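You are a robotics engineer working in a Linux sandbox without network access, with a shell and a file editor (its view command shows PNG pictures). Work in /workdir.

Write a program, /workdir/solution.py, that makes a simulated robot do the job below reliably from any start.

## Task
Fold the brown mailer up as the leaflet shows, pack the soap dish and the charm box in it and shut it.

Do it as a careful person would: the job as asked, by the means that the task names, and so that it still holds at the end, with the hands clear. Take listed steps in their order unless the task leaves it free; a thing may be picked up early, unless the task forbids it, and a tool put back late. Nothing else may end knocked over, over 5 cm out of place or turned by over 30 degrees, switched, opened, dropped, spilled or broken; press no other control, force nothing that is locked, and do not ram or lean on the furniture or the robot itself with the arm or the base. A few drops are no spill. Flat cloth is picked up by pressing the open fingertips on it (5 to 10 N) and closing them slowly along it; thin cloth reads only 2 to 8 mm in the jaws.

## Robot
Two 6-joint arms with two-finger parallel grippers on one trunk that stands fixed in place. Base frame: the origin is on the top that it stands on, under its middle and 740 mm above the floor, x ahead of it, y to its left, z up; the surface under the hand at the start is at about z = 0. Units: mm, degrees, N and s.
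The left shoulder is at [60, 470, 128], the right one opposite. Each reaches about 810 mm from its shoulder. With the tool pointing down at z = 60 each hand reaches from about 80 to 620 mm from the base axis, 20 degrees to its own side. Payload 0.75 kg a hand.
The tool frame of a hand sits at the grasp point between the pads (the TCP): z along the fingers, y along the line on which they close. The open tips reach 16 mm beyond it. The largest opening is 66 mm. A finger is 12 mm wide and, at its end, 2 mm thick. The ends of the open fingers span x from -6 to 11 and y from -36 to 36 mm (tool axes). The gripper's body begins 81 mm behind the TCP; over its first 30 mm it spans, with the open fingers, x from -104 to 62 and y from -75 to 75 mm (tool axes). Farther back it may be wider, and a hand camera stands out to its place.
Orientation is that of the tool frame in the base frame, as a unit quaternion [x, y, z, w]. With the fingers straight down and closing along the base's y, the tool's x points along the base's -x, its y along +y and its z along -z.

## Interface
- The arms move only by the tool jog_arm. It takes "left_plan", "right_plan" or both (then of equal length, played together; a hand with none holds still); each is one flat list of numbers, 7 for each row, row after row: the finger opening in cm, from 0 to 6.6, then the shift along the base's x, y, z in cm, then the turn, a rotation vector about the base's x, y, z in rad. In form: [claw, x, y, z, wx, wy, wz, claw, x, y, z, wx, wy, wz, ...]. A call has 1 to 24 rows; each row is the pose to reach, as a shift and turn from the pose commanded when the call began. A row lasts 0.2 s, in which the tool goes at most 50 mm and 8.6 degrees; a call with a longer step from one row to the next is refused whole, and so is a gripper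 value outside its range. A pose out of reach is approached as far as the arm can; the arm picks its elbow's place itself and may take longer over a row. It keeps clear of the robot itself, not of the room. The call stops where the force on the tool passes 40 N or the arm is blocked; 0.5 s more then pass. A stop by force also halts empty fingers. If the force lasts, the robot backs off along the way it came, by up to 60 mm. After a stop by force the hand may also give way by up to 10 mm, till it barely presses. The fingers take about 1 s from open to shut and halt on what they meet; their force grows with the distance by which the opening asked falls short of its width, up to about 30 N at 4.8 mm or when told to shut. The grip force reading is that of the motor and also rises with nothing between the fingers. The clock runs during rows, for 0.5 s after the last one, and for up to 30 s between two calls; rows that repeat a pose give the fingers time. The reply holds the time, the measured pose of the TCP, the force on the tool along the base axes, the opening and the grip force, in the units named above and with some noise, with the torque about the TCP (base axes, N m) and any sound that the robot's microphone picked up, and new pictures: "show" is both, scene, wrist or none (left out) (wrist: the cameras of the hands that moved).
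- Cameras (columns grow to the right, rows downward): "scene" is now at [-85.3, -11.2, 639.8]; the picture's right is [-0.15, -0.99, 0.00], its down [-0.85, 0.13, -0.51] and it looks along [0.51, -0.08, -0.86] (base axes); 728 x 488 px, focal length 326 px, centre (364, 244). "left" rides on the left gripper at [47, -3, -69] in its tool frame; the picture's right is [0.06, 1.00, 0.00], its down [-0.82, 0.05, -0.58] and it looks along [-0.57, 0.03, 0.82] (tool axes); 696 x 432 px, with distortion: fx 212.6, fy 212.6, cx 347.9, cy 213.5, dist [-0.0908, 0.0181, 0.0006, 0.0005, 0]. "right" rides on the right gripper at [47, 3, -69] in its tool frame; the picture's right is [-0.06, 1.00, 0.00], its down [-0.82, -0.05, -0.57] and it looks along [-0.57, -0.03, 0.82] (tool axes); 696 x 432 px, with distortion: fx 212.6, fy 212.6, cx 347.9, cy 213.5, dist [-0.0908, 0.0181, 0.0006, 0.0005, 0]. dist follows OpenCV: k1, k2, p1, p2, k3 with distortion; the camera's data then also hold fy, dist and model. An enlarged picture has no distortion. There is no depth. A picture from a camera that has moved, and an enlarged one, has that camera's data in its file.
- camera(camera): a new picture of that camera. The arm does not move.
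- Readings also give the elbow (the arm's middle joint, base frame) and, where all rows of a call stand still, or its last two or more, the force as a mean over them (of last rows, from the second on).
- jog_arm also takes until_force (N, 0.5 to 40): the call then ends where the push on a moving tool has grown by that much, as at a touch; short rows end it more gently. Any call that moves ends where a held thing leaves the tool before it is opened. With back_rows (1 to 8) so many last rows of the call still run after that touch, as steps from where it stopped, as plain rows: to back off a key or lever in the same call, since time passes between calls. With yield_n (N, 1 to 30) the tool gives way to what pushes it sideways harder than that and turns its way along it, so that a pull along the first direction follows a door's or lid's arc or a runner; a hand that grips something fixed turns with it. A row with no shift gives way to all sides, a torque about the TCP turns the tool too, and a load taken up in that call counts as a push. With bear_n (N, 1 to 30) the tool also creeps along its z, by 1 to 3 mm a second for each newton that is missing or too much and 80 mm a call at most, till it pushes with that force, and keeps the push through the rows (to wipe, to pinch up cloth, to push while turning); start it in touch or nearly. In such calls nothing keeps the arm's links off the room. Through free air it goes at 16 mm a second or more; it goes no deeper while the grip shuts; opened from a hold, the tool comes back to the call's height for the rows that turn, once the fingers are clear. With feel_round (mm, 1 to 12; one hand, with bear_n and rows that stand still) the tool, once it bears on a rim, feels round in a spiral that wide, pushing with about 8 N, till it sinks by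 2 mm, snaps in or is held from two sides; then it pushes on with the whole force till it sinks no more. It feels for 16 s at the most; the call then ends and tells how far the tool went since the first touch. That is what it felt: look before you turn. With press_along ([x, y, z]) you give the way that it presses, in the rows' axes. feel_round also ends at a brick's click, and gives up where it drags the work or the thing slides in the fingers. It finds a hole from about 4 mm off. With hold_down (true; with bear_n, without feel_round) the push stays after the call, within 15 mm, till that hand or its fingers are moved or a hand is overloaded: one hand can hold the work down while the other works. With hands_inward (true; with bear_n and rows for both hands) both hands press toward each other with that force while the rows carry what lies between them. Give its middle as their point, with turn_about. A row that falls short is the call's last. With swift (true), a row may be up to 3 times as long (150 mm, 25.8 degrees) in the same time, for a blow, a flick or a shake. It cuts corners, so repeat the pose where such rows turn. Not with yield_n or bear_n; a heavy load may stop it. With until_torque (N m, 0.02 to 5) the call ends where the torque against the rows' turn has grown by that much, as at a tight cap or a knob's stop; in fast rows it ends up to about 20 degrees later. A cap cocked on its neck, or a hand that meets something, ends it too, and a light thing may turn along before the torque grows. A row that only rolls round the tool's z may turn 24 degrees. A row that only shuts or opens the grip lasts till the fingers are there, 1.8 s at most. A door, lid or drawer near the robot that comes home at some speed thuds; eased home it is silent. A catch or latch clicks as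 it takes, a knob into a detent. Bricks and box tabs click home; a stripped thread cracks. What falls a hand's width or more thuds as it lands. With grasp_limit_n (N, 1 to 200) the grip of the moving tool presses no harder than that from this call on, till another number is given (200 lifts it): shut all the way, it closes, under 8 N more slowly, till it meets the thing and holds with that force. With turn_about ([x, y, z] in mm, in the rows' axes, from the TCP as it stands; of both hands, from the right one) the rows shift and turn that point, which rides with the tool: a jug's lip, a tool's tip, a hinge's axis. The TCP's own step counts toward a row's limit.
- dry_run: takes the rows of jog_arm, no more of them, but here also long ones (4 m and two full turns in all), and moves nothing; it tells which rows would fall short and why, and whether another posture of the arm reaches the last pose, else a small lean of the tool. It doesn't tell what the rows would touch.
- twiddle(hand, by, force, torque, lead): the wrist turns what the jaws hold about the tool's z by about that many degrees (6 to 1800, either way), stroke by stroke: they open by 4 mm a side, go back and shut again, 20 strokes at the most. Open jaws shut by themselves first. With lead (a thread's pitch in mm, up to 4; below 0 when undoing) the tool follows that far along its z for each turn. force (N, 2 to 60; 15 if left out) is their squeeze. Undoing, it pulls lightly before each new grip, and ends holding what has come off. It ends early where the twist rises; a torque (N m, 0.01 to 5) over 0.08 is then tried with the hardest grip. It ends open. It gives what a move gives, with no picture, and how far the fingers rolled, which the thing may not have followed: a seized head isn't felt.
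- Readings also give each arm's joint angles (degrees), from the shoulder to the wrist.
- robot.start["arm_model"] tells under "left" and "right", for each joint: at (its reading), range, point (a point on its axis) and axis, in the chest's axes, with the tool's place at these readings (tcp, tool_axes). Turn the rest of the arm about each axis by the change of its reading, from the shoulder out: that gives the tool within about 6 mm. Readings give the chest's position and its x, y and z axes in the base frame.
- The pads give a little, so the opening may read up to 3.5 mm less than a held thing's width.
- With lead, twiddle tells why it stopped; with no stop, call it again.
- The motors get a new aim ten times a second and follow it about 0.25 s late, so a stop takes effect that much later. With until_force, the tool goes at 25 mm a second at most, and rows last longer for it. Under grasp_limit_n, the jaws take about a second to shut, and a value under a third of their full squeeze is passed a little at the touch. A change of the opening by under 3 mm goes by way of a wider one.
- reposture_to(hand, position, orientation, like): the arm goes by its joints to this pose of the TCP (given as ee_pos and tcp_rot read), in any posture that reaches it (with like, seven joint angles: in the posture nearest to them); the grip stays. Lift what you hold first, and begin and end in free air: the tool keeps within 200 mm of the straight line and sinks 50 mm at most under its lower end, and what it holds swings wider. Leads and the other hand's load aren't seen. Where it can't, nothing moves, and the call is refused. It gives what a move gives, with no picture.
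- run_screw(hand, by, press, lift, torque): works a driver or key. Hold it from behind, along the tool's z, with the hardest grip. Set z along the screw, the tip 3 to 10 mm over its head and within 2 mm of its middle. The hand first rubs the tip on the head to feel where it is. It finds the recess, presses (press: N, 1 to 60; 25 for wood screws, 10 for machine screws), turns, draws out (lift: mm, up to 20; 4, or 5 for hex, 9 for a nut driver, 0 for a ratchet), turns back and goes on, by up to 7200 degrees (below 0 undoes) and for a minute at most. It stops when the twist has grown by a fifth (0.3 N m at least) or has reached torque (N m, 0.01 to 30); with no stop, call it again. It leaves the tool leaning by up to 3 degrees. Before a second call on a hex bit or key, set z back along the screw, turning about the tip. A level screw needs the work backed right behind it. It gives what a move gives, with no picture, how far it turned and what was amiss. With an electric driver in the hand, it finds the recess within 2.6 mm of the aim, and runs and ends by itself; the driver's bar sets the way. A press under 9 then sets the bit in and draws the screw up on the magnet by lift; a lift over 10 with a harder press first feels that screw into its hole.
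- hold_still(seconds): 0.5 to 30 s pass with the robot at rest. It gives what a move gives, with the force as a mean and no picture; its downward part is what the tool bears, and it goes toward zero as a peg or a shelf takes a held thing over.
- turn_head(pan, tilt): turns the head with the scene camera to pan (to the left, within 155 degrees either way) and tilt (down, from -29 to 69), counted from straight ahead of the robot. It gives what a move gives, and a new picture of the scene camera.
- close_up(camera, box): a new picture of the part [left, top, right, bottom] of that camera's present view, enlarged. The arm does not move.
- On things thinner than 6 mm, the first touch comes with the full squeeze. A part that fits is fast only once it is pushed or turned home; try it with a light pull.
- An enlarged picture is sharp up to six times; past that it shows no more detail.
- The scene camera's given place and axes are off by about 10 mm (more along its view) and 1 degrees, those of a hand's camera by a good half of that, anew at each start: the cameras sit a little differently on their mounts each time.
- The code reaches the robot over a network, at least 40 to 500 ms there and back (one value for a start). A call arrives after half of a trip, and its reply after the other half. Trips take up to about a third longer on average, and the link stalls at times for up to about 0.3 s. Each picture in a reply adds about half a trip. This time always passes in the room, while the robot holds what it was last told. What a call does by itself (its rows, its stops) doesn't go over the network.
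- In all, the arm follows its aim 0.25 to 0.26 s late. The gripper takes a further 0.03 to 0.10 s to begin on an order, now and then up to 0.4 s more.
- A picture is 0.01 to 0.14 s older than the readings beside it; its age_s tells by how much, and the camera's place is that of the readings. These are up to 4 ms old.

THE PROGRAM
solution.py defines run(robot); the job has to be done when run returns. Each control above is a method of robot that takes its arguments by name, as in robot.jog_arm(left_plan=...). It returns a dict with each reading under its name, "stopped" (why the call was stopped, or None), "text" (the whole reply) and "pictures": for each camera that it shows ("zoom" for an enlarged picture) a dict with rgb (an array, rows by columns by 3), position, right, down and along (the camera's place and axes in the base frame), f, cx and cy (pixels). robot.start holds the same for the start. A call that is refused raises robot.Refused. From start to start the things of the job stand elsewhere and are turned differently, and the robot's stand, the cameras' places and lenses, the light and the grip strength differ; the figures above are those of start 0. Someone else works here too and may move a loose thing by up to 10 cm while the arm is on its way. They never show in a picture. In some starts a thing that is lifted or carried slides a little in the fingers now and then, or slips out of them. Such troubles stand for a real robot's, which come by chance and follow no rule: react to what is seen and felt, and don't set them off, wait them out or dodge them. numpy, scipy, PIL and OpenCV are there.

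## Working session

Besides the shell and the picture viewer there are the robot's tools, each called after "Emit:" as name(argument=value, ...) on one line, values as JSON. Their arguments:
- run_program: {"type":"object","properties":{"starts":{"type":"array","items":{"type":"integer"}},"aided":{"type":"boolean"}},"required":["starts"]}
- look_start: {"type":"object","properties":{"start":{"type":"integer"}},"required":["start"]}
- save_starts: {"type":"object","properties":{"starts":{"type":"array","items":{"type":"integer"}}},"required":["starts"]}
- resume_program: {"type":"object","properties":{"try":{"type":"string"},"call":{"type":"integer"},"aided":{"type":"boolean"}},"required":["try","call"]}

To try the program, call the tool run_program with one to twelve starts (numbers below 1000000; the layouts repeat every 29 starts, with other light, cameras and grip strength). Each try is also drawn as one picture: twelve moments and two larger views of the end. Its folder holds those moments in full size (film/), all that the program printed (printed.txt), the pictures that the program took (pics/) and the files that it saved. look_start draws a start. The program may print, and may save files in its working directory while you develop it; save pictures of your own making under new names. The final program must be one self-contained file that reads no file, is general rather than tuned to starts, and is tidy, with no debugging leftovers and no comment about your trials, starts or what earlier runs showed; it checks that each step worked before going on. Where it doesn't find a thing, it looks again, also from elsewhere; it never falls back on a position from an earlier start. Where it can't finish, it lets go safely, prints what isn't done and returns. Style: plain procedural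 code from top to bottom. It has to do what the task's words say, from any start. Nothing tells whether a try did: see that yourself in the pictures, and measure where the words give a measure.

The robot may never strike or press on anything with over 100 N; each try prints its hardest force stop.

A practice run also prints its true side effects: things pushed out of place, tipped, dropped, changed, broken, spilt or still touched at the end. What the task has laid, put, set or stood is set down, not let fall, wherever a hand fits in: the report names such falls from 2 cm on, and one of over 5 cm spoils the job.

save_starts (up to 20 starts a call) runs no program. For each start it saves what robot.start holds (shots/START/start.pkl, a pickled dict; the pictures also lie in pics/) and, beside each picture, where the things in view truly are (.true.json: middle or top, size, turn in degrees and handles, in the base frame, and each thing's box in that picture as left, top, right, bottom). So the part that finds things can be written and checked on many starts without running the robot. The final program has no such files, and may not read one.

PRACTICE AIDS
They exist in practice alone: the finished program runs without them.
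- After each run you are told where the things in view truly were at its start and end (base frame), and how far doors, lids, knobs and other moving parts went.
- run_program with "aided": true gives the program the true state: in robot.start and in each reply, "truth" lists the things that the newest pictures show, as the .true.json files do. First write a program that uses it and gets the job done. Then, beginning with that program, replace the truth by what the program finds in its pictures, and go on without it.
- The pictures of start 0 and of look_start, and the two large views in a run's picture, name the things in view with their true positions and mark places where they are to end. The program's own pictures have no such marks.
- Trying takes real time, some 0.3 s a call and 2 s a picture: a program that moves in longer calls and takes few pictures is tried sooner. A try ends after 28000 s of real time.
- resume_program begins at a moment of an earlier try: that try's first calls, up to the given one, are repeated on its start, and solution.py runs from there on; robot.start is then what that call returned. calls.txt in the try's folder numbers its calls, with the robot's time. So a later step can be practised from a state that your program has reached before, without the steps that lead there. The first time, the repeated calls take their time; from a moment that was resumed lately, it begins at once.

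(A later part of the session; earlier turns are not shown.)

Emit:
run_program(starts=[29,35,58,64,36,48], aided=true)

```text
start 29: the program ran to its end; ended at 375 s after 252 calls; force stops 1, the hardest at 40 N; side effects: none; picture: runs/090_start29/film.png
truly, at the start (base frame, mm): brown mailer middle [99.0, -143.0, 2.0], turned -97.0 degrees; soap dish middle [309.0, -415.0, 9.0], turned 176.0 degrees; brown mailer inside top [103.0, -143.0, 3.0], turned -97.0 degrees; charm box middle [183.0, 131.0, 9.0], turned -167.0 degrees; brown mailer left lid wing middle [281.0, -65.0, 2.0], turned to 0.0 degrees (shut 90.0, open 0.0); brown mailer left back ear middle [196.0, -44.0, 2.0], turned to 0.0 degrees (shut 90.0, open 0.0); brown mailer lid middle [268.0, -163.0, 2.0], turned to -0.0 degrees (shut 90.0, open 0.0); brown mailer left wall top middle [117.0, 7.0, 2.0], turned to 0.0 degrees (shut 90.0, open 0.0); brown mailer tuck flap middle [348.0, -173.0, 2.0], turned to -0.0 degrees (shut 90.0, open 0.0); brown mailer left inner wall middle [121.0, 39.0, 2.0], turned to 0.0 degrees (shut 90.0, open 0.0); brown mailer left outer wall middle [113.0, -26.0, 2.0], turned to -0.0 degrees (shut 90.0, open 0.0); brown mailer back wall middle [184.0, -153.0, 2.0], turned to -0.0 degrees (shut 90.0, open 0.0); leaflet middle [504.0, -132.0, 133.0], turned -94.0 degrees; brown mailer right lid wing middle [257.0, -261.0, 2.0], turned to 0.0 degrees (shut 90.0, open 0.0); brown mailer left front ear middle [28.0, -23.0, 2.0], turned to -0.0 degrees (shut 90.0, open 0.0); brown mailer right back ear middle [170.0, -262.0, 2.0], turned to 0.0 degrees (shut 90.0, open 0.0)
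truly, at the end (base frame, mm): brown mailer middle [165.0, 6.0, 2.0], turned 80.0 degrees; soap dish middle [309.0, -415.0, 9.0], turned 176.0 degrees; brown mailer inside top [161.0, 7.0, 3.0], turned 80.0 degrees; charm box middle [248.0, 346.0, 9.0], turned -148.0 degrees; brown mailer right inner wall middle [198.0, 186.0, 2.0], turned to -0.0 degrees (shut 90.0, open 0.0); brown mailer right wall top middle [192.0, 155.0, 2.0], turned to 0.2 degrees (shut 90.0, open 0.0); brown mailer left inner wall middle [132.0, -174.0, 2.0], turned to 0.0 degrees (shut 90.0, open 0.0); brown mailer left front ear middle [228.0, -117.0, 2.0], turned to 0.1 degrees (shut 90.0, open 0.0); brown mailer left wall top middle [137.0, -142.0, 2.0], turned to 0.1 degrees (shut 90.0, open 0.0); brown mailer right outer wall middle [186.0, 122.0, 2.0], turned to 0.2 degrees (shut 90.0, open 0.0); brown mailer right front ear middle [268.0, 99.0, 2.0], turned to 1.3 degrees (shut 90.0, open 0.0); brown mailer left outer wall middle [143.0, -110.0, 2.0], turned to 0.1 degrees (shut 90.0, open 0.0); brown mailer right back ear middle [101.0, 130.0, 2.0], turned to 0.3 degrees (shut 90.0, open 0.0); brown mailer left back ear middle [62.0, -87.0, 2.0], turned to 0.1 degrees (shut 90.0, open 0.0); brown mailer front wall middle [249.0, -9.0, 2.0], turned to 0.1 degrees (shut 90.0, open 0.0); leaflet middle [504.0, -132.0, 133.0], turned -94.0 degrees
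truly, parts that move: brown mailer left lid wing turns from 90 (shut) to 0 (open) degrees: 0 at the start, 0 to 0.4 on the way, 0.4 at the end; brown mailer left back ear turns from 90 (shut) to 0 (open) degrees: 0 at the start, 0 to 0.2 on the way, 0.1 at the end; brown mailer lid turns from 90 (shut) to 0 (open) degrees: -0 at the start, -0.1 to 0.1 on the way, -0 at the end; brown mailer left wall top turns from 90 (shut) to 0 (open) degrees: 0 at the start, 0 to 0.5 on the way, 0.1 at the end; brown mailer tuck flap turns from 90 (shut) to 0 (open) degrees: -0 at the start, -0 to -0 on the way, 0 at the end; brown mailer left inner wall turns from 90 (shut) to 0 (open) degrees: 0 at the start, 0 to 0.1 on the way, 0 at the end; brown mailer left outer wall turns from 90 (shut) to 0 (open) degrees: -0 at the start, -0.1 to 0.9 on the way, 0.1 at the end; brown mailer back wall turns from 90 (shut) to 0 (open) degrees: -0 at the start, -0 to 0.1 on the way, 0 at the end
The job is not done: it was not possible to raise the front wall.

start 35: the program ran to its end; ended at 498 s after 306 calls; force stops 0; side effects: none; picture: runs/090_start35/film.png
truly, at the start (base frame, mm): brown mailer middle [167.0, 60.0, 2.0], turned -51.0 degrees; soap dish middle [65.0, -316.0, 9.0], turned 140.0 degrees; brown mailer inside top [170.0, 62.0, 3.0], turned -51.0 degrees; charm box middle [143.0, 325.0, 9.0], turned 36.0 degrees; brown mailer right wall top middle [261.0, -58.0, 2.0], turned to 0.0 degrees (shut 90.0, open 0.0); brown mailer right inner wall middle [281.0, -83.0, 2.0], turned to 0.0 degrees (shut 90.0, open 0.0); brown mailer right outer wall middle [241.0, -32.0, 2.0], turned to -0.0 degrees (shut 90.0, open 0.0); brown mailer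 right back ear middle [301.0, 27.0, 2.0], turned to 0.0 degrees (shut 90.0, open 0.0); brown mailer right front ear middle [169.0, -79.0, 2.0], turned to -0.0 degrees (shut 90.0, open 0.0); leaflet middle [510.0, 13.0, 133.0], turned -93.0 degrees; brown mailer right lid wing middle [362.0, 90.0, 2.0], turned to 0.0 degrees (shut 90.0, open 0.0); brown mailer back wall middle [234.0, 114.0, 2.0], turned to -0.0 degrees (shut 90.0, open 0.0); brown mailer front wall middle [100.0, 6.0, 2.0], turned to 0.0 degrees (shut 90.0, open 0.0); brown mailer tuck flap middle [362.0, 217.0, 2.0], turned to -0.0 degrees (shut 90.0, open 0.0); brown mailer lid middle [299.0, 167.0, 2.0], turned to -0.0 degrees (shut 90.0, open 0.0); brown mailer left lid wing middle [238.0, 244.0, 2.0], turned to 0.0 degrees (shut 90.0, open 0.0)
truly, at the end (base frame, mm): brown mailer middle [173.0, -5.0, 2.0], turned 97.0 degrees; soap dish middle [65.0, -316.0, 9.0], turned 140.0 degrees; brown mailer inside top [169.0, -5.0, 3.0], turned 97.0 degrees; charm box middle [247.0, 470.0, 9.0], turned 64.0 degrees; brown mailer left inner wall middle [196.0, -187.0, 2.0], turned to -0.0 degrees (shut 90.0, open 0.0); brown mailer left wall top middle [192.0, -155.0, 2.0], turned to 0.2 degrees (shut 90.0, open 0.0); brown mailer right inner wall middle [149.0, 177.0, 2.0], turned to -0.0 degrees (shut 90.0, open 0.0); brown mailer right wall top middle [153.0, 145.0, 2.0], turned to 0.2 degrees (shut 90.0, open 0.0); brown mailer right front ear middle [243.0, 115.0, 2.0], turned to 0.1 degrees (shut 90.0, open 0.0); brown mailer left outer wall middle [188.0, -122.0, 2.0], turned to 0.3 degrees (shut 90.0, open 0.0); brown mailer left front ear middle [271.0, -103.0, 2.0], turned to 1.0 degrees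 (shut 90.0, open 0.0); brown mailer right outer wall middle [158.0, 112.0, 2.0], turned to 0.2 degrees (shut 90.0, open 0.0); brown mailer left back ear middle [103.0, -125.0, 2.0], turned to 0.4 degrees (shut 90.0, open 0.0); brown mailer right back ear middle [75.0, 93.0, 2.0], turned to 0.3 degrees (shut 90.0, open 0.0); brown mailer front wall middle [258.0, 6.0, 2.0], turned to 0.1 degrees (shut 90.0, open 0.0); brown mailer left lid wing middle [15.0, -125.0, 2.0], turned to 0.2 degrees (shut 90.0, open 0.0)
truly, parts that move: brown mailer right wall top turns from 90 (shut) to 0 (open) degrees: 0 at the start, 0 to 0.4 on the way, 0.2 at the end; brown mailer right inner wall turns from 90 (shut) to 0 (open) degrees: 0 at the start, 0 to 0 on the way, -0 at the end; brown mailer right outer wall turns from 90 (shut) to 0 (open) degrees: -0 at the start, -0 to 0.8 on the way, 0.2 at the end; brown mailer right back ear turns from 90 (shut) to 0 (open) degrees: 0 at the start, 0 to 0.3 on the way, 0.3 at the end; brown mailer right front ear turns from 90 (shut) to 0 (open) degrees: -0 at the start, -0 to 0.1 on the way, 0.1 at the end; brown mailer right lid wing turns from 90 (shut) to 0 (open) degrees: 0 at the start, 0 to 0.3 on the way, 0.2 at the end; brown mailer back wall turns from 90 (shut) to 0 (open) degrees: -0 at the start, -0.1 to 0.1 on the way, 0 at the end; brown mailer front wall turns from 90 (shut) to 0 (open) degrees: 0 at the start, 0 to 0.2 on the way, 0.1 at the end
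The job is not done: it was not possible to raise the front wall.

start 58: the program ran to its end; ended at 417 s after 272 calls; force stops 0; side effects: none; picture: runs/090_start58/film.png
truly, at the start (base frame, mm): brown mailer middle [99.0, -143.0, 2.0], turned -97.0 degrees; soap dish middle [309.0, -415.0, 9.0], turned 176.0 degrees; brown mailer inside top [103.0, -143.0, 3.0], turned -97.0 degrees; charm box middle [183.0, 131.0, 9.0], turned -167.0 degrees; brown mailer left lid wing middle [281.0, -65.0, 2.0], turned to 0.0 degrees (shut 90.0, open 0.0); brown mailer left back ear middle [196.0, -44.0, 2.0], turned to 0.0 degrees (shut 90.0, open 0.0); brown mailer lid middle [268.0, -163.0, 2.0], turned to -0.0 degrees (shut 90.0, open 0.0); brown mailer left wall top middle [117.0, 7.0, 2.0], turned to 0.0 degrees (shut 90.0, open 0.0); brown mailer left inner wall middle [121.0, 39.0, 2.0], turned to 0.0 degrees (shut 90.0, open 0.0); brown mailer left outer wall middle [113.0, -26.0, 2.0], turned to -0.0 degrees (shut 90.0, open 0.0); brown mailer tuck flap middle [348.0, -173.0, 2.0], turned to -0.0 degrees (shut 90.0, open 0.0); brown mailer back wall middle [184.0, -153.0, 2.0], turned to -0.0 degrees (shut 90.0, open 0.0); leaflet middle [504.0, -132.0, 133.0], turned -94.0 degrees; brown mailer left front ear middle [28.0, -23.0, 2.0], turned to -0.0 degrees (shut 90.0, open 0.0); brown mailer right lid wing middle [257.0, -261.0, 2.0], turned to 0.0 degrees (shut 90.0, open 0.0); brown mailer right back ear middle [170.0, -262.0, 2.0], turned to 0.0 degrees (shut 90.0, open 0.0)
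truly, at the end (base frame, mm): brown mailer middle [164.0, 6.0, 2.0], turned 82.0 degrees; soap dish middle [309.0, -415.0, 9.0], turned 176.0 degrees; brown mailer inside top [160.0, 6.0, 3.0], turned 82.0 degrees; charm box middle [245.0, 350.0, 9.0], turned -148.0 degrees; brown mailer right inner wall middle [189.0, 187.0, 2.0], turned to -0.0 degrees (shut 90.0, open 0.0); brown mailer right wall top middle [184.0, 155.0, 2.0], turned to 0.1 degrees (shut 90.0, open 0.0); brown mailer left inner wall middle [140.0, -176.0, 2.0], turned to 0.0 degrees (shut 90.0, open 0.0); brown mailer left front ear middle [233.0, -114.0, 2.0], turned to 0.1 degrees (shut 90.0, open 0.0); brown mailer right outer wall middle [180.0, 123.0, 2.0], turned to 0.2 degrees (shut 90.0, open 0.0); brown mailer left wall top middle [144.0, -144.0, 2.0], turned to 0.1 degrees (shut 90.0, open 0.0); brown mailer right front ear middle [263.0, 103.0, 2.0], turned to 1.1 degrees (shut 90.0, open 0.0); brown mailer left outer wall middle [148.0, -111.0, 2.0], turned to 0.1 degrees (shut 90.0, open 0.0); brown mailer right back ear middle [95.0, 126.0, 2.0], turned to 0.2 degrees (shut 90.0, open 0.0); brown mailer left back ear middle [66.0, -92.0, 2.0], turned to 0.1 degrees (shut 90.0, open 0.0); leaflet middle [504.0, -132.0, 133.0], turned -94.0 degrees; brown mailer front wall middle [249.0, -6.0, 2.0], turned to 0.1 degrees (shut 90.0, open 0.0)
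truly, parts that move: brown mailer left lid wing turns from 90 (shut) to 0 (open) degrees: 0 at the start, 0 to 0.3 on the way, 0.2 at the end; brown mailer left back ear turns from 90 (shut) to 0 (open) degrees: 0 at the start, 0 to 0.1 on the way, 0.1 at the end; brown mailer lid turns from 90 (shut) to 0 (open) degrees: -0 at the start, -0 to 0.1 on the way, -0 at the end; brown mailer left wall top turns from 90 (shut) to 0 (open) degrees: 0 at the start, 0 to 0.3 on the way, 0.1 at the end; brown mailer left inner wall turns from 90 (shut) to 0 (open) degrees: 0 at the start, 0 to 0.1 on the way, 0 at the end; brown mailer left outer wall turns from 90 (shut) to 0 (open) degrees: -0 at the start, -0 to 0.7 on the way, 0.1 at the end; brown mailer tuck flap turns from 90 (shut) to 0 (open) degrees: -0 at the start, -0 to -0 on the way, 0 at the end; brown mailer back wall turns from 90 (shut) to 0 (open) degrees: -0 at the start, -0.1 to 0.1 on the way, 0 at the end
The job is not done: it was not possible to raise the front wall.

start 64: the program ran to its end; ended at 426 s after 271 calls; force stops 0; side effects: none; picture: runs/090_start64/film.png
truly, at the start (base frame, mm): brown mailer middle [167.0, 60.0, 2.0], turned -51.0 degrees; soap dish middle [65.0, -316.0, 9.0], turned 140.0 degrees; brown mailer inside top [170.0, 62.0, 3.0], turned -51.0 degrees; charm box middle [143.0, 325.0, 9.0], turned 36.0 degrees; brown mailer right inner wall middle [281.0, -83.0, 2.0], turned to 0.0 degrees (shut 90.0, open 0.0); leaflet middle [510.0, 13.0, 133.0], turned -93.0 degrees; brown mailer right wall top middle [261.0, -58.0, 2.0], turned to 0.0 degrees (shut 90.0, open 0.0); brown mailer right back ear middle [301.0, 27.0, 2.0], turned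 to 0.0 degrees (shut 90.0, open 0.0); brown mailer right outer wall middle [241.0, -32.0, 2.0], turned to -0.0 degrees (shut 90.0, open 0.0); brown mailer right lid wing middle [362.0, 90.0, 2.0], turned to 0.0 degrees (shut 90.0, open 0.0); brown mailer right front ear middle [169.0, -79.0, 2.0], turned to -0.0 degrees (shut 90.0, open 0.0); brown mailer tuck flap middle [362.0, 217.0, 2.0], turned to -0.0 degrees (shut 90.0, open 0.0); brown mailer back wall middle [234.0, 114.0, 2.0], turned to -0.0 degrees (shut 90.0, open 0.0); pen pot middle [560.0, 350.0, 49.0], turned -90.0 degrees; brown mailer left lid wing middle [238.0, 244.0, 2.0], turned to 0.0 degrees (shut 90.0, open 0.0); brown mailer lid middle [299.0, 167.0, 2.0], turned to -0.0 degrees (shut 90.0, open 0.0)
truly, at the end (base frame, mm): brown mailer middle [171.0, -7.0, 2.0], turned 101.0 degrees; soap dish middle [65.0, -316.0, 9.0], turned 140.0 degrees; brown mailer inside top [167.0, -8.0, 3.0], turned 101.0 degrees; charm box middle [250.0, 465.0, 9.0], turned 65.0 degrees; brown mailer left inner wall middle [206.0, -187.0, 2.0], turned to -0.0 degrees (shut 90.0, open 0.0); brown mailer left wall top middle [200.0, -155.0, 2.0], turned to 0.1 degrees (shut 90.0, open 0.0); brown mailer right inner wall middle [136.0, 173.0, 2.0], turned to -0.0 degrees (shut 90.0, open 0.0); brown mailer right front ear middle [233.0, 117.0, 2.0], turned to 0.1 degrees (shut 90.0, open 0.0); brown mailer right wall top middle [142.0, 141.0, 2.0], turned to 0.1 degrees (shut 90.0, open 0.0); brown mailer left outer wall middle [193.0, -123.0, 2.0], turned to 0.5 degrees (shut 90.0, open 0.0); brown mailer left front ear middle [275.0, -98.0, 2.0], turned to 1.0 degrees (shut 90.0, open 0.0); brown mailer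 right outer wall middle [148.0, 109.0, 2.0], turned to 0.3 degrees (shut 90.0, open 0.0); brown mailer left back ear middle [109.0, -131.0, 2.0], turned to 0.3 degrees (shut 90.0, open 0.0); brown mailer right back ear middle [67.0, 85.0, 2.0], turned to 0.1 degrees (shut 90.0, open 0.0); brown mailer front wall middle [255.0, 10.0, 2.0], turned to 0.1 degrees (shut 90.0, open 0.0); brown mailer left lid wing middle [22.0, -136.0, 2.0], turned to 0.2 degrees (shut 90.0, open 0.0)
truly, parts that move: brown mailer right inner wall turns from 90 (shut) to 0 (open) degrees: 0 at the start, 0 to 0 on the way, -0 at the end; brown mailer right wall top turns from 90 (shut) to 0 (open) degrees: 0 at the start, 0 to 0.3 on the way, 0.1 at the end; brown mailer right back ear turns from 90 (shut) to 0 (open) degrees: 0 at the start, 0 to 0.1 on the way, 0.1 at the end; brown mailer right outer wall turns from 90 (shut) to 0 (open) degrees: -0 at the start, -0 to 0.7 on the way, 0.3 at the end; brown mailer right lid wing turns from 90 (shut) to 0 (open) degrees: 0 at the start, 0 to 0.2 on the way, 0.2 at the end; brown mailer right front ear turns from 90 (shut) to 0 (open) degrees: -0 at the start, -0 to 0.1 on the way, 0.1 at the end; brown mailer tuck flap turns from 90 (shut) to 0 (open) degrees: -0 at the start, -0 to -0 on the way, -0 at the end; brown mailer back wall turns from 90 (shut) to 0 (open) degrees: -0 at the start, -0.1 to 0.1 on the way, 0 at the end
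The job is not done: it was not possible to raise the front wall.

start 36: the program ran to its end; ended at 846 s after 472 calls; force stops 0; side effects: none; picture: runs/090_start36/film.png
truly, at the start (base frame, mm): brown mailer middle [118.0, -41.0, 2.0], turned 92.0 degrees; soap dish middle [221.0, 286.0, 9.0], turned -80.0 degrees; brown mailer inside top [114.0, -41.0, 3.0], turned 92.0 degrees; charm box middle [30.0, -337.0, 9.0], turned -8.0 degrees; brown mailer front wall middle [204.0, -39.0, 2.0], turned to 0.0 degrees (shut 90.0, open 0.0); brown mailer right front ear middle [199.0, 71.0, 2.0], turned to -0.0 degrees (shut 90.0, open 0.0); brown mailer right outer wall middle [115.0, 77.0, 2.0], turned to -0.0 degrees (shut 90.0, open 0.0); brown mailer left front ear middle [206.0, -149.0, 2.0], turned to -0.0 degrees (shut 90.0, open 0.0); brown mailer right wall top middle [114.0, 109.0, 2.0], turned to 0.0 degrees (shut 90.0, open 0.0); brown mailer right inner wall middle [113.0, 142.0, 2.0], turned to 0.0 degrees (shut 90.0, open 0.0); brown mailer left outer wall middle [122.0, -159.0, 2.0], turned to -0.0 degrees (shut 90.0, open 0.0); brown mailer right back ear middle [30.0, 66.0, 2.0], turned to 0.0 degrees (shut 90.0, open 0.0); brown mailer back wall middle [32.0, -44.0, 2.0], turned to -0.0 degrees (shut 90.0, open 0.0); brown mailer left wall top middle [123.0, -192.0, 2.0], turned to 0.0 degrees (shut 90.0, open 0.0); brown mailer left inner wall middle [124.0, -224.0, 2.0], turned to 0.0 degrees (shut 90.0, open 0.0); brown mailer left back ear middle [37.0, -154.0, 2.0], turned to 0.0 degrees (shut 90.0, open 0.0)
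truly, at the end (base frame, mm): brown mailer middle [211.0, 0.0, 2.0], turned 89.0 degrees; brown mailer left wall top middle [210.0, -85.0, 61.0], turned to 85.0 degrees (shut 90.0, open 0.0); brown mailer right wall top middle [212.0, 85.0, 61.0], turned to 84.6 degrees (shut 90.0, open 0.0); brown mailer left front ear middle [242.0, -85.0, 30.0], turned to 89.5 degrees (shut 90.0, open 0.0); brown mailer left outer wall middle [210.0, -89.0, 31.0], turned to 89.5 degrees (shut 90.0, open 0.0); brown mailer right front ear middle [244.0, 85.0, 30.0], turned to 89.5 degrees (shut 90.0, open 0.0); brown mailer left inner wall middle [210.0, -81.0, 32.0], turned to 94.3 degrees (shut 90.0, open 0.0); brown mailer right outer wall middle [212.0, 89.0, 31.0], turned to 89.5 degrees (shut 90.0, open 0.0); brown mailer left lid wing middle [206.0, -73.0, 37.0], turned to 99.2 degrees (shut 90.0, open 0.0); brown mailer right inner wall middle [212.0, 81.0, 32.0], turned to 94.7 degrees (shut 90.0, open 0.0); brown mailer right lid wing middle [208.0, 74.0, 37.0], turned to 98.1 degrees (shut 90.0, open 0.0); brown mailer lid middle [207.0, 0.0, 58.0], turned to 94.6 degrees (shut 90.0, open 0.0); brown mailer front wall middle [268.0, -1.0, 31.0], turned to 88.9 degrees (shut 90.0, open 0.0); brown mailer tuck flap middle [263.0, -1.0, 30.0], turned to 84.5 degrees (shut 90.0, open 0.0); brown mailer back wall middle [154.0, 1.0, 31.0], turned to 87.8 degrees (shut 90.0, open 0.0)
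truly, parts that move: brown mailer front wall turns from 90 (shut) to 0 (open) degrees: 0 at the start, 0 to 149.2 on the way, 88.9 at the end; brown mailer right front ear turns from 90 (shut) to 0 (open) degrees: -0 at the start, -30.3 to 153 on the way, 89.5 at the end; brown mailer right outer wall turns from 90 (shut) to 0 (open) degrees: -0 at the start, -0.1 to 90.4 on the way, 89.5 at the end; brown mailer left front ear turns from 90 (shut) to 0 (open) degrees: -0 at the start, -30.3 to 150.2 on the way, 89.5 at the end; brown mailer right wall top turns from 90 (shut) to 0 (open) degrees: 0 at the start, 0 to 98.3 on the way, 84.6 at the end; brown mailer right inner wall turns from 90 (shut) to 0 (open) degrees: 0 at the start, 0 to 111.2 on the way, 94.7 at the end; brown mailer left outer wall turns from 90 (shut) to 0 (open) degrees: -0 at the start, -0 to 90.4 on the way, 89.5 at the end; brown mailer right back ear turns from 90 (shut) to 0 (open) degrees: 0 at the start, -27.4 to 147.8 on the way, 89.5 at the end
The mailer is folded, packed and shut.

start 48: the program ran to its end; ended at 933 s after 448 calls; force stops 0; side effects: none; picture: runs/090_start48/film.png
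truly, at the start (base frame, mm): brown mailer middle [227.0, -28.0, 2.0], turned 72.0 degrees; soap dish middle [124.0, 200.0, 9.0], turned -4.0 degrees; brown mailer inside top [223.0, -27.0, 3.0], turned 72.0 degrees; charm box middle [77.0, -281.0, 9.0], turned -82.0 degrees; brown mailer right front ear middle [341.0, 51.0, 2.0], turned to -0.0 degrees (shut 90.0, open 0.0); brown mailer right outer wall middle [263.0, 84.0, 2.0], turned to -0.0 degrees (shut 90.0, open 0.0); brown mailer right wall top middle [273.0, 116.0, 2.0], turned to 0.0 degrees (shut 90.0, open 0.0); brown mailer left front ear middle [275.0, -158.0, 2.0], turned to -0.0 degrees (shut 90.0, open 0.0); brown mailer right inner wall middle [282.0, 146.0, 2.0], turned to 0.0 degrees (shut 90.0, open 0.0); brown mailer front wall middle [309.0, -54.0, 2.0], turned to 0.0 degrees (shut 90.0, open 0.0); brown mailer right back ear middle [180.0, 102.0, 2.0], turned to 0.0 degrees (shut 90.0, open 0.0); brown mailer left outer wall middle [191.0, -141.0, 2.0], turned to -0.0 degrees (shut 90.0, open 0.0); brown mailer left wall top middle [181.0, -172.0, 2.0], turned to 0.0 degrees (shut 90.0, open 0.0); brown mailer left inner wall middle [172.0, -203.0, 2.0], turned to 0.0 degrees (shut 90.0, open 0.0); brown mailer back wall middle [145.0, -2.0, 2.0], turned to -0.0 degrees (shut 90.0, open 0.0); brown mailer right lid wing middle [94.0, 118.0, 2.0], turned to 0.0 degrees (shut 90.0, open 0.0)
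truly, at the end (base frame, mm): brown mailer left wall top middle [246.0, -79.0, 61.0], turned to 84.5 degrees (shut 90.0, open 0.0); brown mailer right wall top middle [236.0, 91.0, 61.0], turned to 84.8 degrees (shut 90.0, open 0.0); brown mailer left outer wall middle [246.0, -82.0, 31.0], turned to 89.6 degrees (shut 90.0, open 0.0); brown mailer left inner wall middle [246.0, -75.0, 32.0], turned to 94.8 degrees (shut 90.0, open 0.0); brown mailer left lid wing middle [245.0, -68.0, 37.0], turned to 96.5 degrees (shut 90.0, open 0.0); brown mailer right outer wall middle [236.0, 95.0, 31.0], turned to 89.5 degrees (shut 90.0, open 0.0); brown mailer right inner wall middle [237.0, 88.0, 32.0], turned to 94.5 degrees (shut 90.0, open 0.0); brown mailer right lid wing middle [237.0, 82.0, 37.0], turned to 93.5 degrees (shut 90.0, open 0.0); brown mailer lid middle [241.0, 6.0, 58.0], turned to 91.1 degrees (shut 90.0, open 0.0); brown mailer front wall middle [298.0, 9.0, 31.0], turned to 89.1 degrees (shut 90.0, open 0.0); brown mailer back wall middle [185.0, 3.0, 31.0], turned to 91.3 degrees (shut 90.0, open 0.0)
truly, parts that move: brown mailer right front ear turns from 90 (shut) to 0 (open) degrees: -0 at the start, -31.8 to 149.1 on the way, 89.5 at the end; brown mailer right outer wall turns from 90 (shut) to 0 (open) degrees: -0 at the start, -0.1 to 90.4 on the way, 89.5 at the end; brown mailer right wall top turns from 90 (shut) to 0 (open) degrees: 0 at the start, 0 to 98.2 on the way, 84.8 at the end; brown mailer left front ear turns from 90 (shut) to 0 (open) degrees: -0 at the start, -31.8 to 152 on the way, 89.5 at the end; brown mailer right inner wall turns from 90 (shut) to 0 (open) degrees: 0 at the start, 0 to 111.1 on the way, 94.5 at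 the end; brown mailer front wall turns from 90 (shut) to 0 (open) degrees: 0 at the start, 0 to 149.5 on the way, 89.1 at the end; brown mailer right back ear turns from 90 (shut) to 0 (open) degrees: 0 at the start, -24.9 to 148.3 on the way, 89.5 at the end; brown mailer left outer wall turns from 90 (shut) to 0 (open) degrees: -0 at the start, -0.1 to 90.4 on the way, 89.6 at the end
The mailer is folded, packed and shut.
```

```bash
cd /workdir && wc -l *.py && cat a_motion.py
```

```text
   279 a_motion.py
   129 b_vision.py
   179 c_find.py
   152 c_track.py
    27 c_wares.py
   497 d_fold.py
   159 d_pack.py
   149 d_shut.py
    17 d_zmain.py
    49 dev.py
    22 e.py
    51 fake.py
    21 fit1.py
    22 fit2.py
    24 fit3.py
    22 lib.py
   125 lib0.py
    14 m.py
    12 mk.py
    22 mkset.py
    21 rect0.py
  1656 solution.py
    21 t1.py
    12 t10.py
    14 t11.py
    12 t12.py
    22 t13.py
    18 t2.py
    36 t3.py
    14 t4.py
     6 t5.py
    11 t6.py
    14 t7.py
    19 t8.py
    17 t9.py
    31 tc.py
    12 tk.py
    19 tl.py
    13 top.py
    14 x_sag.py
  3954 total
import re

import numpy as np
import cv2
from scipy.ndimage import map_coordinates
from scipy.spatial import cKDTree
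from scipy.spatial.transform import Rotation

HANDS = ('left', 'right')
SHOULDER = {'left': np.array([60., 470., 128.]), 'right': np.array([60., -470., 128.])}
STIFFNESS = np.array([43., 265., 227., 78., 37., 10.4])    # of the joints, N m/rad
WEIGHT = 9.5                                               # as much of a hand's weight as its motors leave uncarried
STICK = np.array([.26, .48, .45, .15, .15, .27])           # how far friction keeps the joints behind, degrees
DOWN = np.diag([-1., 1., -1.])
UP = np.array([0., 0., 1.])
TIP = np.array([2.5, 0., 16.])                             # from the TCP to the middle of the fingertips
SPREAD = np.array([0., .515, 0.])                          # from there to a fingertip, for each mm of opening
S = {}                                                     # all that the program knows


class Trouble(Exception):
    """The job cannot go on."""


class Hitch(Exception):
    """A try at a step went wrong."""


# ---------------------------------------------------------------- arm model

def turn(x=0., y=0., z=0.):
    """Rotation matrix of a rotation vector in degrees."""
    return Rotation.from_rotvec(np.radians([x, y, z])).as_matrix()


def wrap(angle):
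    return (angle + 180.) % 360. - 180.


def inverse(hand, p, R):
    """Joint angles that put the TCP at p, R."""
    w = p - 199.8 * R[:, 2] - SHOULDER[hand]
    r, d, upper = np.hypot(w[0], w[1]), np.linalg.norm(w), np.hypot(59.55, 300.)
    crank = np.arctan2(59.55, 300.)
    elbow = np.arccos(np.clip((d * d - upper ** 2 - 9e4) / (600. * upper), -1, 1)) + crank
    lift = np.arctan2(r, w[2]) - np.arccos(np.clip((upper ** 2 + d * d - 9e4) / (2 * upper * d), -1, 1)) - crank
    q = np.degrees([np.arctan2(w[1], w[0]), lift, elbow])
    Q = (turn(z=q[0]) @ turn(y=q[1] + q[2])).T @ R
    wrist = [np.arctan2(Q[1, 2], Q[0, 2]), np.arccos(np.clip(Q[2, 2], -1, 1)), np.arctan2(Q[2, 1], -Q[2, 0])]
    return np.r_[q, np.degrees(wrist)]


def forward(hand, q):
    """Place and axes of the TCP, and the Jacobian there (m, rad)."""
    waist = turn(z=q[0])
    upper = waist @ turn(y=q[1])
    fore = upper @ turn(y=q[2])
    rolled = fore @ turn(z=q[3])
    R = rolled @ turn(y=q[4]) @ turn(z=q[5])
    shoulder = SHOULDER[hand]
    elbow = shoulder + upper @ [59.55, 0., 300.]
    wrist = elbow + 300. * fore[:, 2]
    p = wrist + 199.8 * R[:, 2]
    axes = np.array([waist[:, 2], waist[:, 1], waist[:, 1], fore[:, 2], rolled[:, 1], R[:, 2]])
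    points = np.array([shoulder, shoulder, elbow, wrist, wrist, wrist])
    return p, R, np.vstack([np.cross(axes, p - points).T / 1000., axes.T])


def joints(hand):
    """Joint angles as the motors read them."""
    r = S['last']
    return inverse(hand, np.array(r[hand + '_ee_pos']), Rotation.from_quat(r[hand + '_tcp_rot']).as_matrix())


def true_pose(hand, q, errors):
    """Where the tool truly is. errors: of the six joints, of the shoulder's place, and of the camera's seat."""
    p, R, _ = forward(hand, q + errors[:6])
    return p + errors[6:9], R


def reading(hand):
    return true_pose(hand, joints(hand), S[hand]['errors'])


def axes_of(aim):
    """Tool axes of an aim: rolled about the vertical, then swung away from it."""
    return turn(*aim['swing']) @ turn(z=aim['roll']) @ DOWN


def lever(aim):
    """From the TCP to the fingertip that the aim is about."""
    return axes_of(aim) @ (TIP + SPREAD * aim['finger'] * aim['grip'])


def swing_and_roll(R, guess):
    """The swing and the roll, nearest to a guess, that give these tool axes."""
    axis = np.cross([0., 0., -1.], R[:, 2])
    swing = np.degrees(axis / max(np.linalg.norm(axis), 1e-9) * np.arccos(np.clip(-R[2, 2], -1, 1)))
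    flat = turn(*-swing) @ R @ DOWN
    return swing, guess + wrap(np.degrees(np.arctan2(flat[1, 0], flat[0, 0])) - guess)


def adopt(hand):
    """Take the measured pose as the aim."""
    (p, R), q, arm = reading(hand), joints(hand), S[hand]
    swing, roll = swing_and_roll(R, q[0] - q[5] - q[3] * np.cos(np.radians(q[4])))
    grip = arm['aim']['grip'] if 'aim' in arm else min(66., S['last'][hand + '_width'])
    arm.update(aim=dict(at=p + R @ TIP, swing=swing, roll=roll, grip=grip, finger=0, push=np.zeros(3), shut=0), q=q,
               way=np.zeros(6))


def sag(hand, q):
    """How far the joints give way under the hand's weight."""
    _, R, J = forward(hand, q)
    return np.degrees(J.T @ np.r_[-UP, np.cross(.165 * R[:, 2], UP)] * WEIGHT / STIFFNESS) + S[hand]['bias']


def resync(hand):
    """After a stop, the robot holds the measured pose: reckon which command that takes."""
    q = joints(hand)
    S[hand].update(sent=forward(hand, q - sag(hand, q))[:2], anchored=False)


def anchor(hand):
    """In free air, make the pose that the robot holds exactly the one that the rows are counted from."""
    p, R = S[hand]['sent']
    try:
        S['last'] = S['robot'].reposture_to(hand=hand, position=p.tolist(), orientation=Rotation.from_matrix(R).as_quat().tolist(),
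                                            like=S['last'][hand + '_joint angles'])
        S[hand]['anchored'] = True
    except S['robot'].Refused:
        print(f'The {hand} arm goes on by its readings.')


def joints_for(hand, aim):
    errors = S[hand]['errors']
    return inverse(hand, aim['at'] - lever(aim) - errors[6:9], axes_of(aim)) - errors[:6]


def command(hand, aim):
    """The pose to command so that the soft, sticky joints come to the aim and push as asked."""
    arm, q = S[hand], joints_for(hand, aim)
    arm['way'] = np.clip(arm['way'] + wrap(q - arm['q']) / .15, -1, 1)
    arm['q'] = q
    torque = forward(hand, q)[2].T @ np.r_[aim['push'], np.cross(lever(aim) / 1000., aim['push'])]
    return forward(hand, q - sag(hand, q) + STICK * arm['way'] + np.degrees(torque / STIFFNESS))[:2]


def plan_of(hand, rows, lead_in):
    """Rows of (place, axes, opening) as the robot takes them, after so many rows that lead up to the first."""
    p0, R0 = S[hand]['sent']
    plan = np.array([[grip / 10, *(p - p0) / 10, *Rotation.from_matrix(R @ R0.T).as_rotvec()] for p, R, grip in rows])
    ahead = [plan[0] * ([1] + 6 * [(k + 1) / (lead_in + 1)]) for k in range(lead_in)]
    return np.vstack(ahead + [plan]).ravel().tolist()


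def send(rows):
    """Play rows for both hands. A call that ends because something has slid out of the fingers is taken up again."""
    lead_in = slips = 0
    while rows['left']:
        count = 24 - lead_in
        reply = S['last'] = S['robot'].jog_arm(**{hand + '_plan': plan_of(hand, rows[hand][:count], lead_in) for hand in HANDS})
        S['clicks'] += reply['text'].count('click')
        if reply['stopped'] or 'short' in reply['text']:
            extra(reply)
            slip = re.search(r'in row (\d+)[^\n]*left the tool', reply['text'])
            for hand in HANDS:
                resync(hand)
            if not slip or slips > 5:
                for hand in HANDS:
                    adopt(hand)
                if reply['stopped']:
                    raise Hitch('a hand was stopped')
                return
            count, lead_in, slips = max(int(slip[1]) - lead_in - 1, 0), 3, slips + 1
        else:
            lead_in = 0
            for hand in HANDS:
                S[hand]['sent'] = rows[hand][:count][-1][:2]
        rows = {hand: rows[hand][count:] for hand in HANDS}


def move(paths, step=30., wait=0):
    """Move along lists of aims, one list a hand, played side by side. step is in mm a row."""
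    rows = {hand: [] for hand in HANDS}
    for k in range(max(len(path) for path in paths.values())):
        legs, count = {}, 1
        for hand in HANDS:
            old = dict(S[hand]['aim'])
            new = {**old, **(paths[hand][k] if k < len(paths.get(hand, ())) else {})}
            shift = lever({**old, 'finger': new['finger']}) - lever(old)
            old.update(at=old['at'] + shift, finger=new['finger'])
            if k >= len(paths.get(hand, ())) or 'at' not in paths[hand][k]:
                new['at'] = old['at']
            angle = np.linalg.norm(new['swing'] - old['swing']) + abs(new['roll'] - old['roll'])
            count = max(count, np.linalg.norm(new['at'] - old['at']) / step, angle / 6.,
                        np.linalg.norm(new['push'] - old['push']) / 3., abs(new['grip'] - old['grip']) / 12.)
            legs[hand] = old, new
        count = int(np.ceil(count))
        for hand, (old, new) in legs.items():
            for i in range(1, count + 1):
                aim = {key: old[key] + (new[key] - old[key]) * i / count for key in new}
                rows[hand].append((*command(hand, aim), 0. if new['shut'] else aim['grip']))
            S[hand]['aim'] = new
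    for hand in HANDS:
        rows[hand] += rows[hand][-1:] * wait
    send(rows)


def settle(*hands, within=1.2):
    """Bring hands that are in free air closer to their aims, by learning how their joints sag here."""
    for _ in range(2):
        off = [hand for hand in hands if np.linalg.norm(miss(hand)) > within]
        for hand in off:
            arm = S[hand]
            error = np.clip(wrap(joints(hand) - arm['q']), -1.5, 1.5)
            arm['bias'] = arm['bias'] + error
            arm['way'] = np.where(abs(error) > .08, -np.sign(error), arm['way'])
        if off:
            move({hand: [{}] for hand in off}, wait=1)


def miss(hand):
    """From the aim to where the aimed fingertip is."""
    (p, R), now = reading(hand), S[hand]['aim']
    return p + R @ (TIP + SPREAD * now['finger'] * now['grip']) - now['at']


# ---------------------------------------------------------------- aims in the mailer's frame

def side(hand):
    """+1 for the hand on the mailer's +x side, -1 for the other."""
    return 1 if (turn(z=S['yaw'])[1, 0] > 0) == (hand == 'left') else -1


def side_axes(hand):
    """Columns: outward to this hand's side, toward the lid, up."""
    return turn(z=S['yaw']) * [side(hand), 1, 1]


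def aim(hand, at=None, lean=None, mount=None, grip=None, finger=None, push=None, axes=None, shut=None):
    """An aim in the hand's side axes, from the middle of the mailer's floor.

    lean: degrees that the hand leans outward and toward the lid. mount: the way that the tool's -x points,
    0 inward, 90 to the lid, -90 to the front. finger: +1 or -1 to aim with the finger that lies toward the lid
    or the front at mount 0 (inward or outward at mount -90), 0 for the middle. push: the force to exert.
    """
    M, out = side_axes(hand), {}
    handed = side(hand)
    if at is not None:
        out['at'] = S['centre'] + M @ at
    if lean is not None:
        out['swing'] = np.cross([0., 0., 1.], M @ [lean[0], lean[1], 0.])
    natural = -90. if hand == 'left' else 90.
    if axes is not None:
        z, x = -M @ axes[0], -M @ axes[1]
        out['swing'], out['roll'] = swing_and_roll(np.c_[x, np.cross(z, x), z], natural / 2)
    if mount is not None:
        out['roll'] = natural + wrap(S['yaw'] + 90. + 90. * handed - natural) - handed * mount
    if grip is not None:
        out['grip'] = float(grip)
    if finger is not None:
        out['finger'] = -handed * finger
    if push is not None:
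        out['push'] = M @ push
    if shut is not None:
        out['shut'] = shut
    return out


def fingertip(hand):
    """Where the readings put the aimed fingertip, in the hand's side axes."""
    p, R = reading(hand)
    offset = TIP + SPREAD * S[hand]['aim']['finger'] * S['last'][hand + '_width']
    return side_axes(hand).T @ (p + R @ offset - S['centre'])


def force(hand):
    return side_axes(hand).T @ S['last'][hand + '_wrist_force']
```

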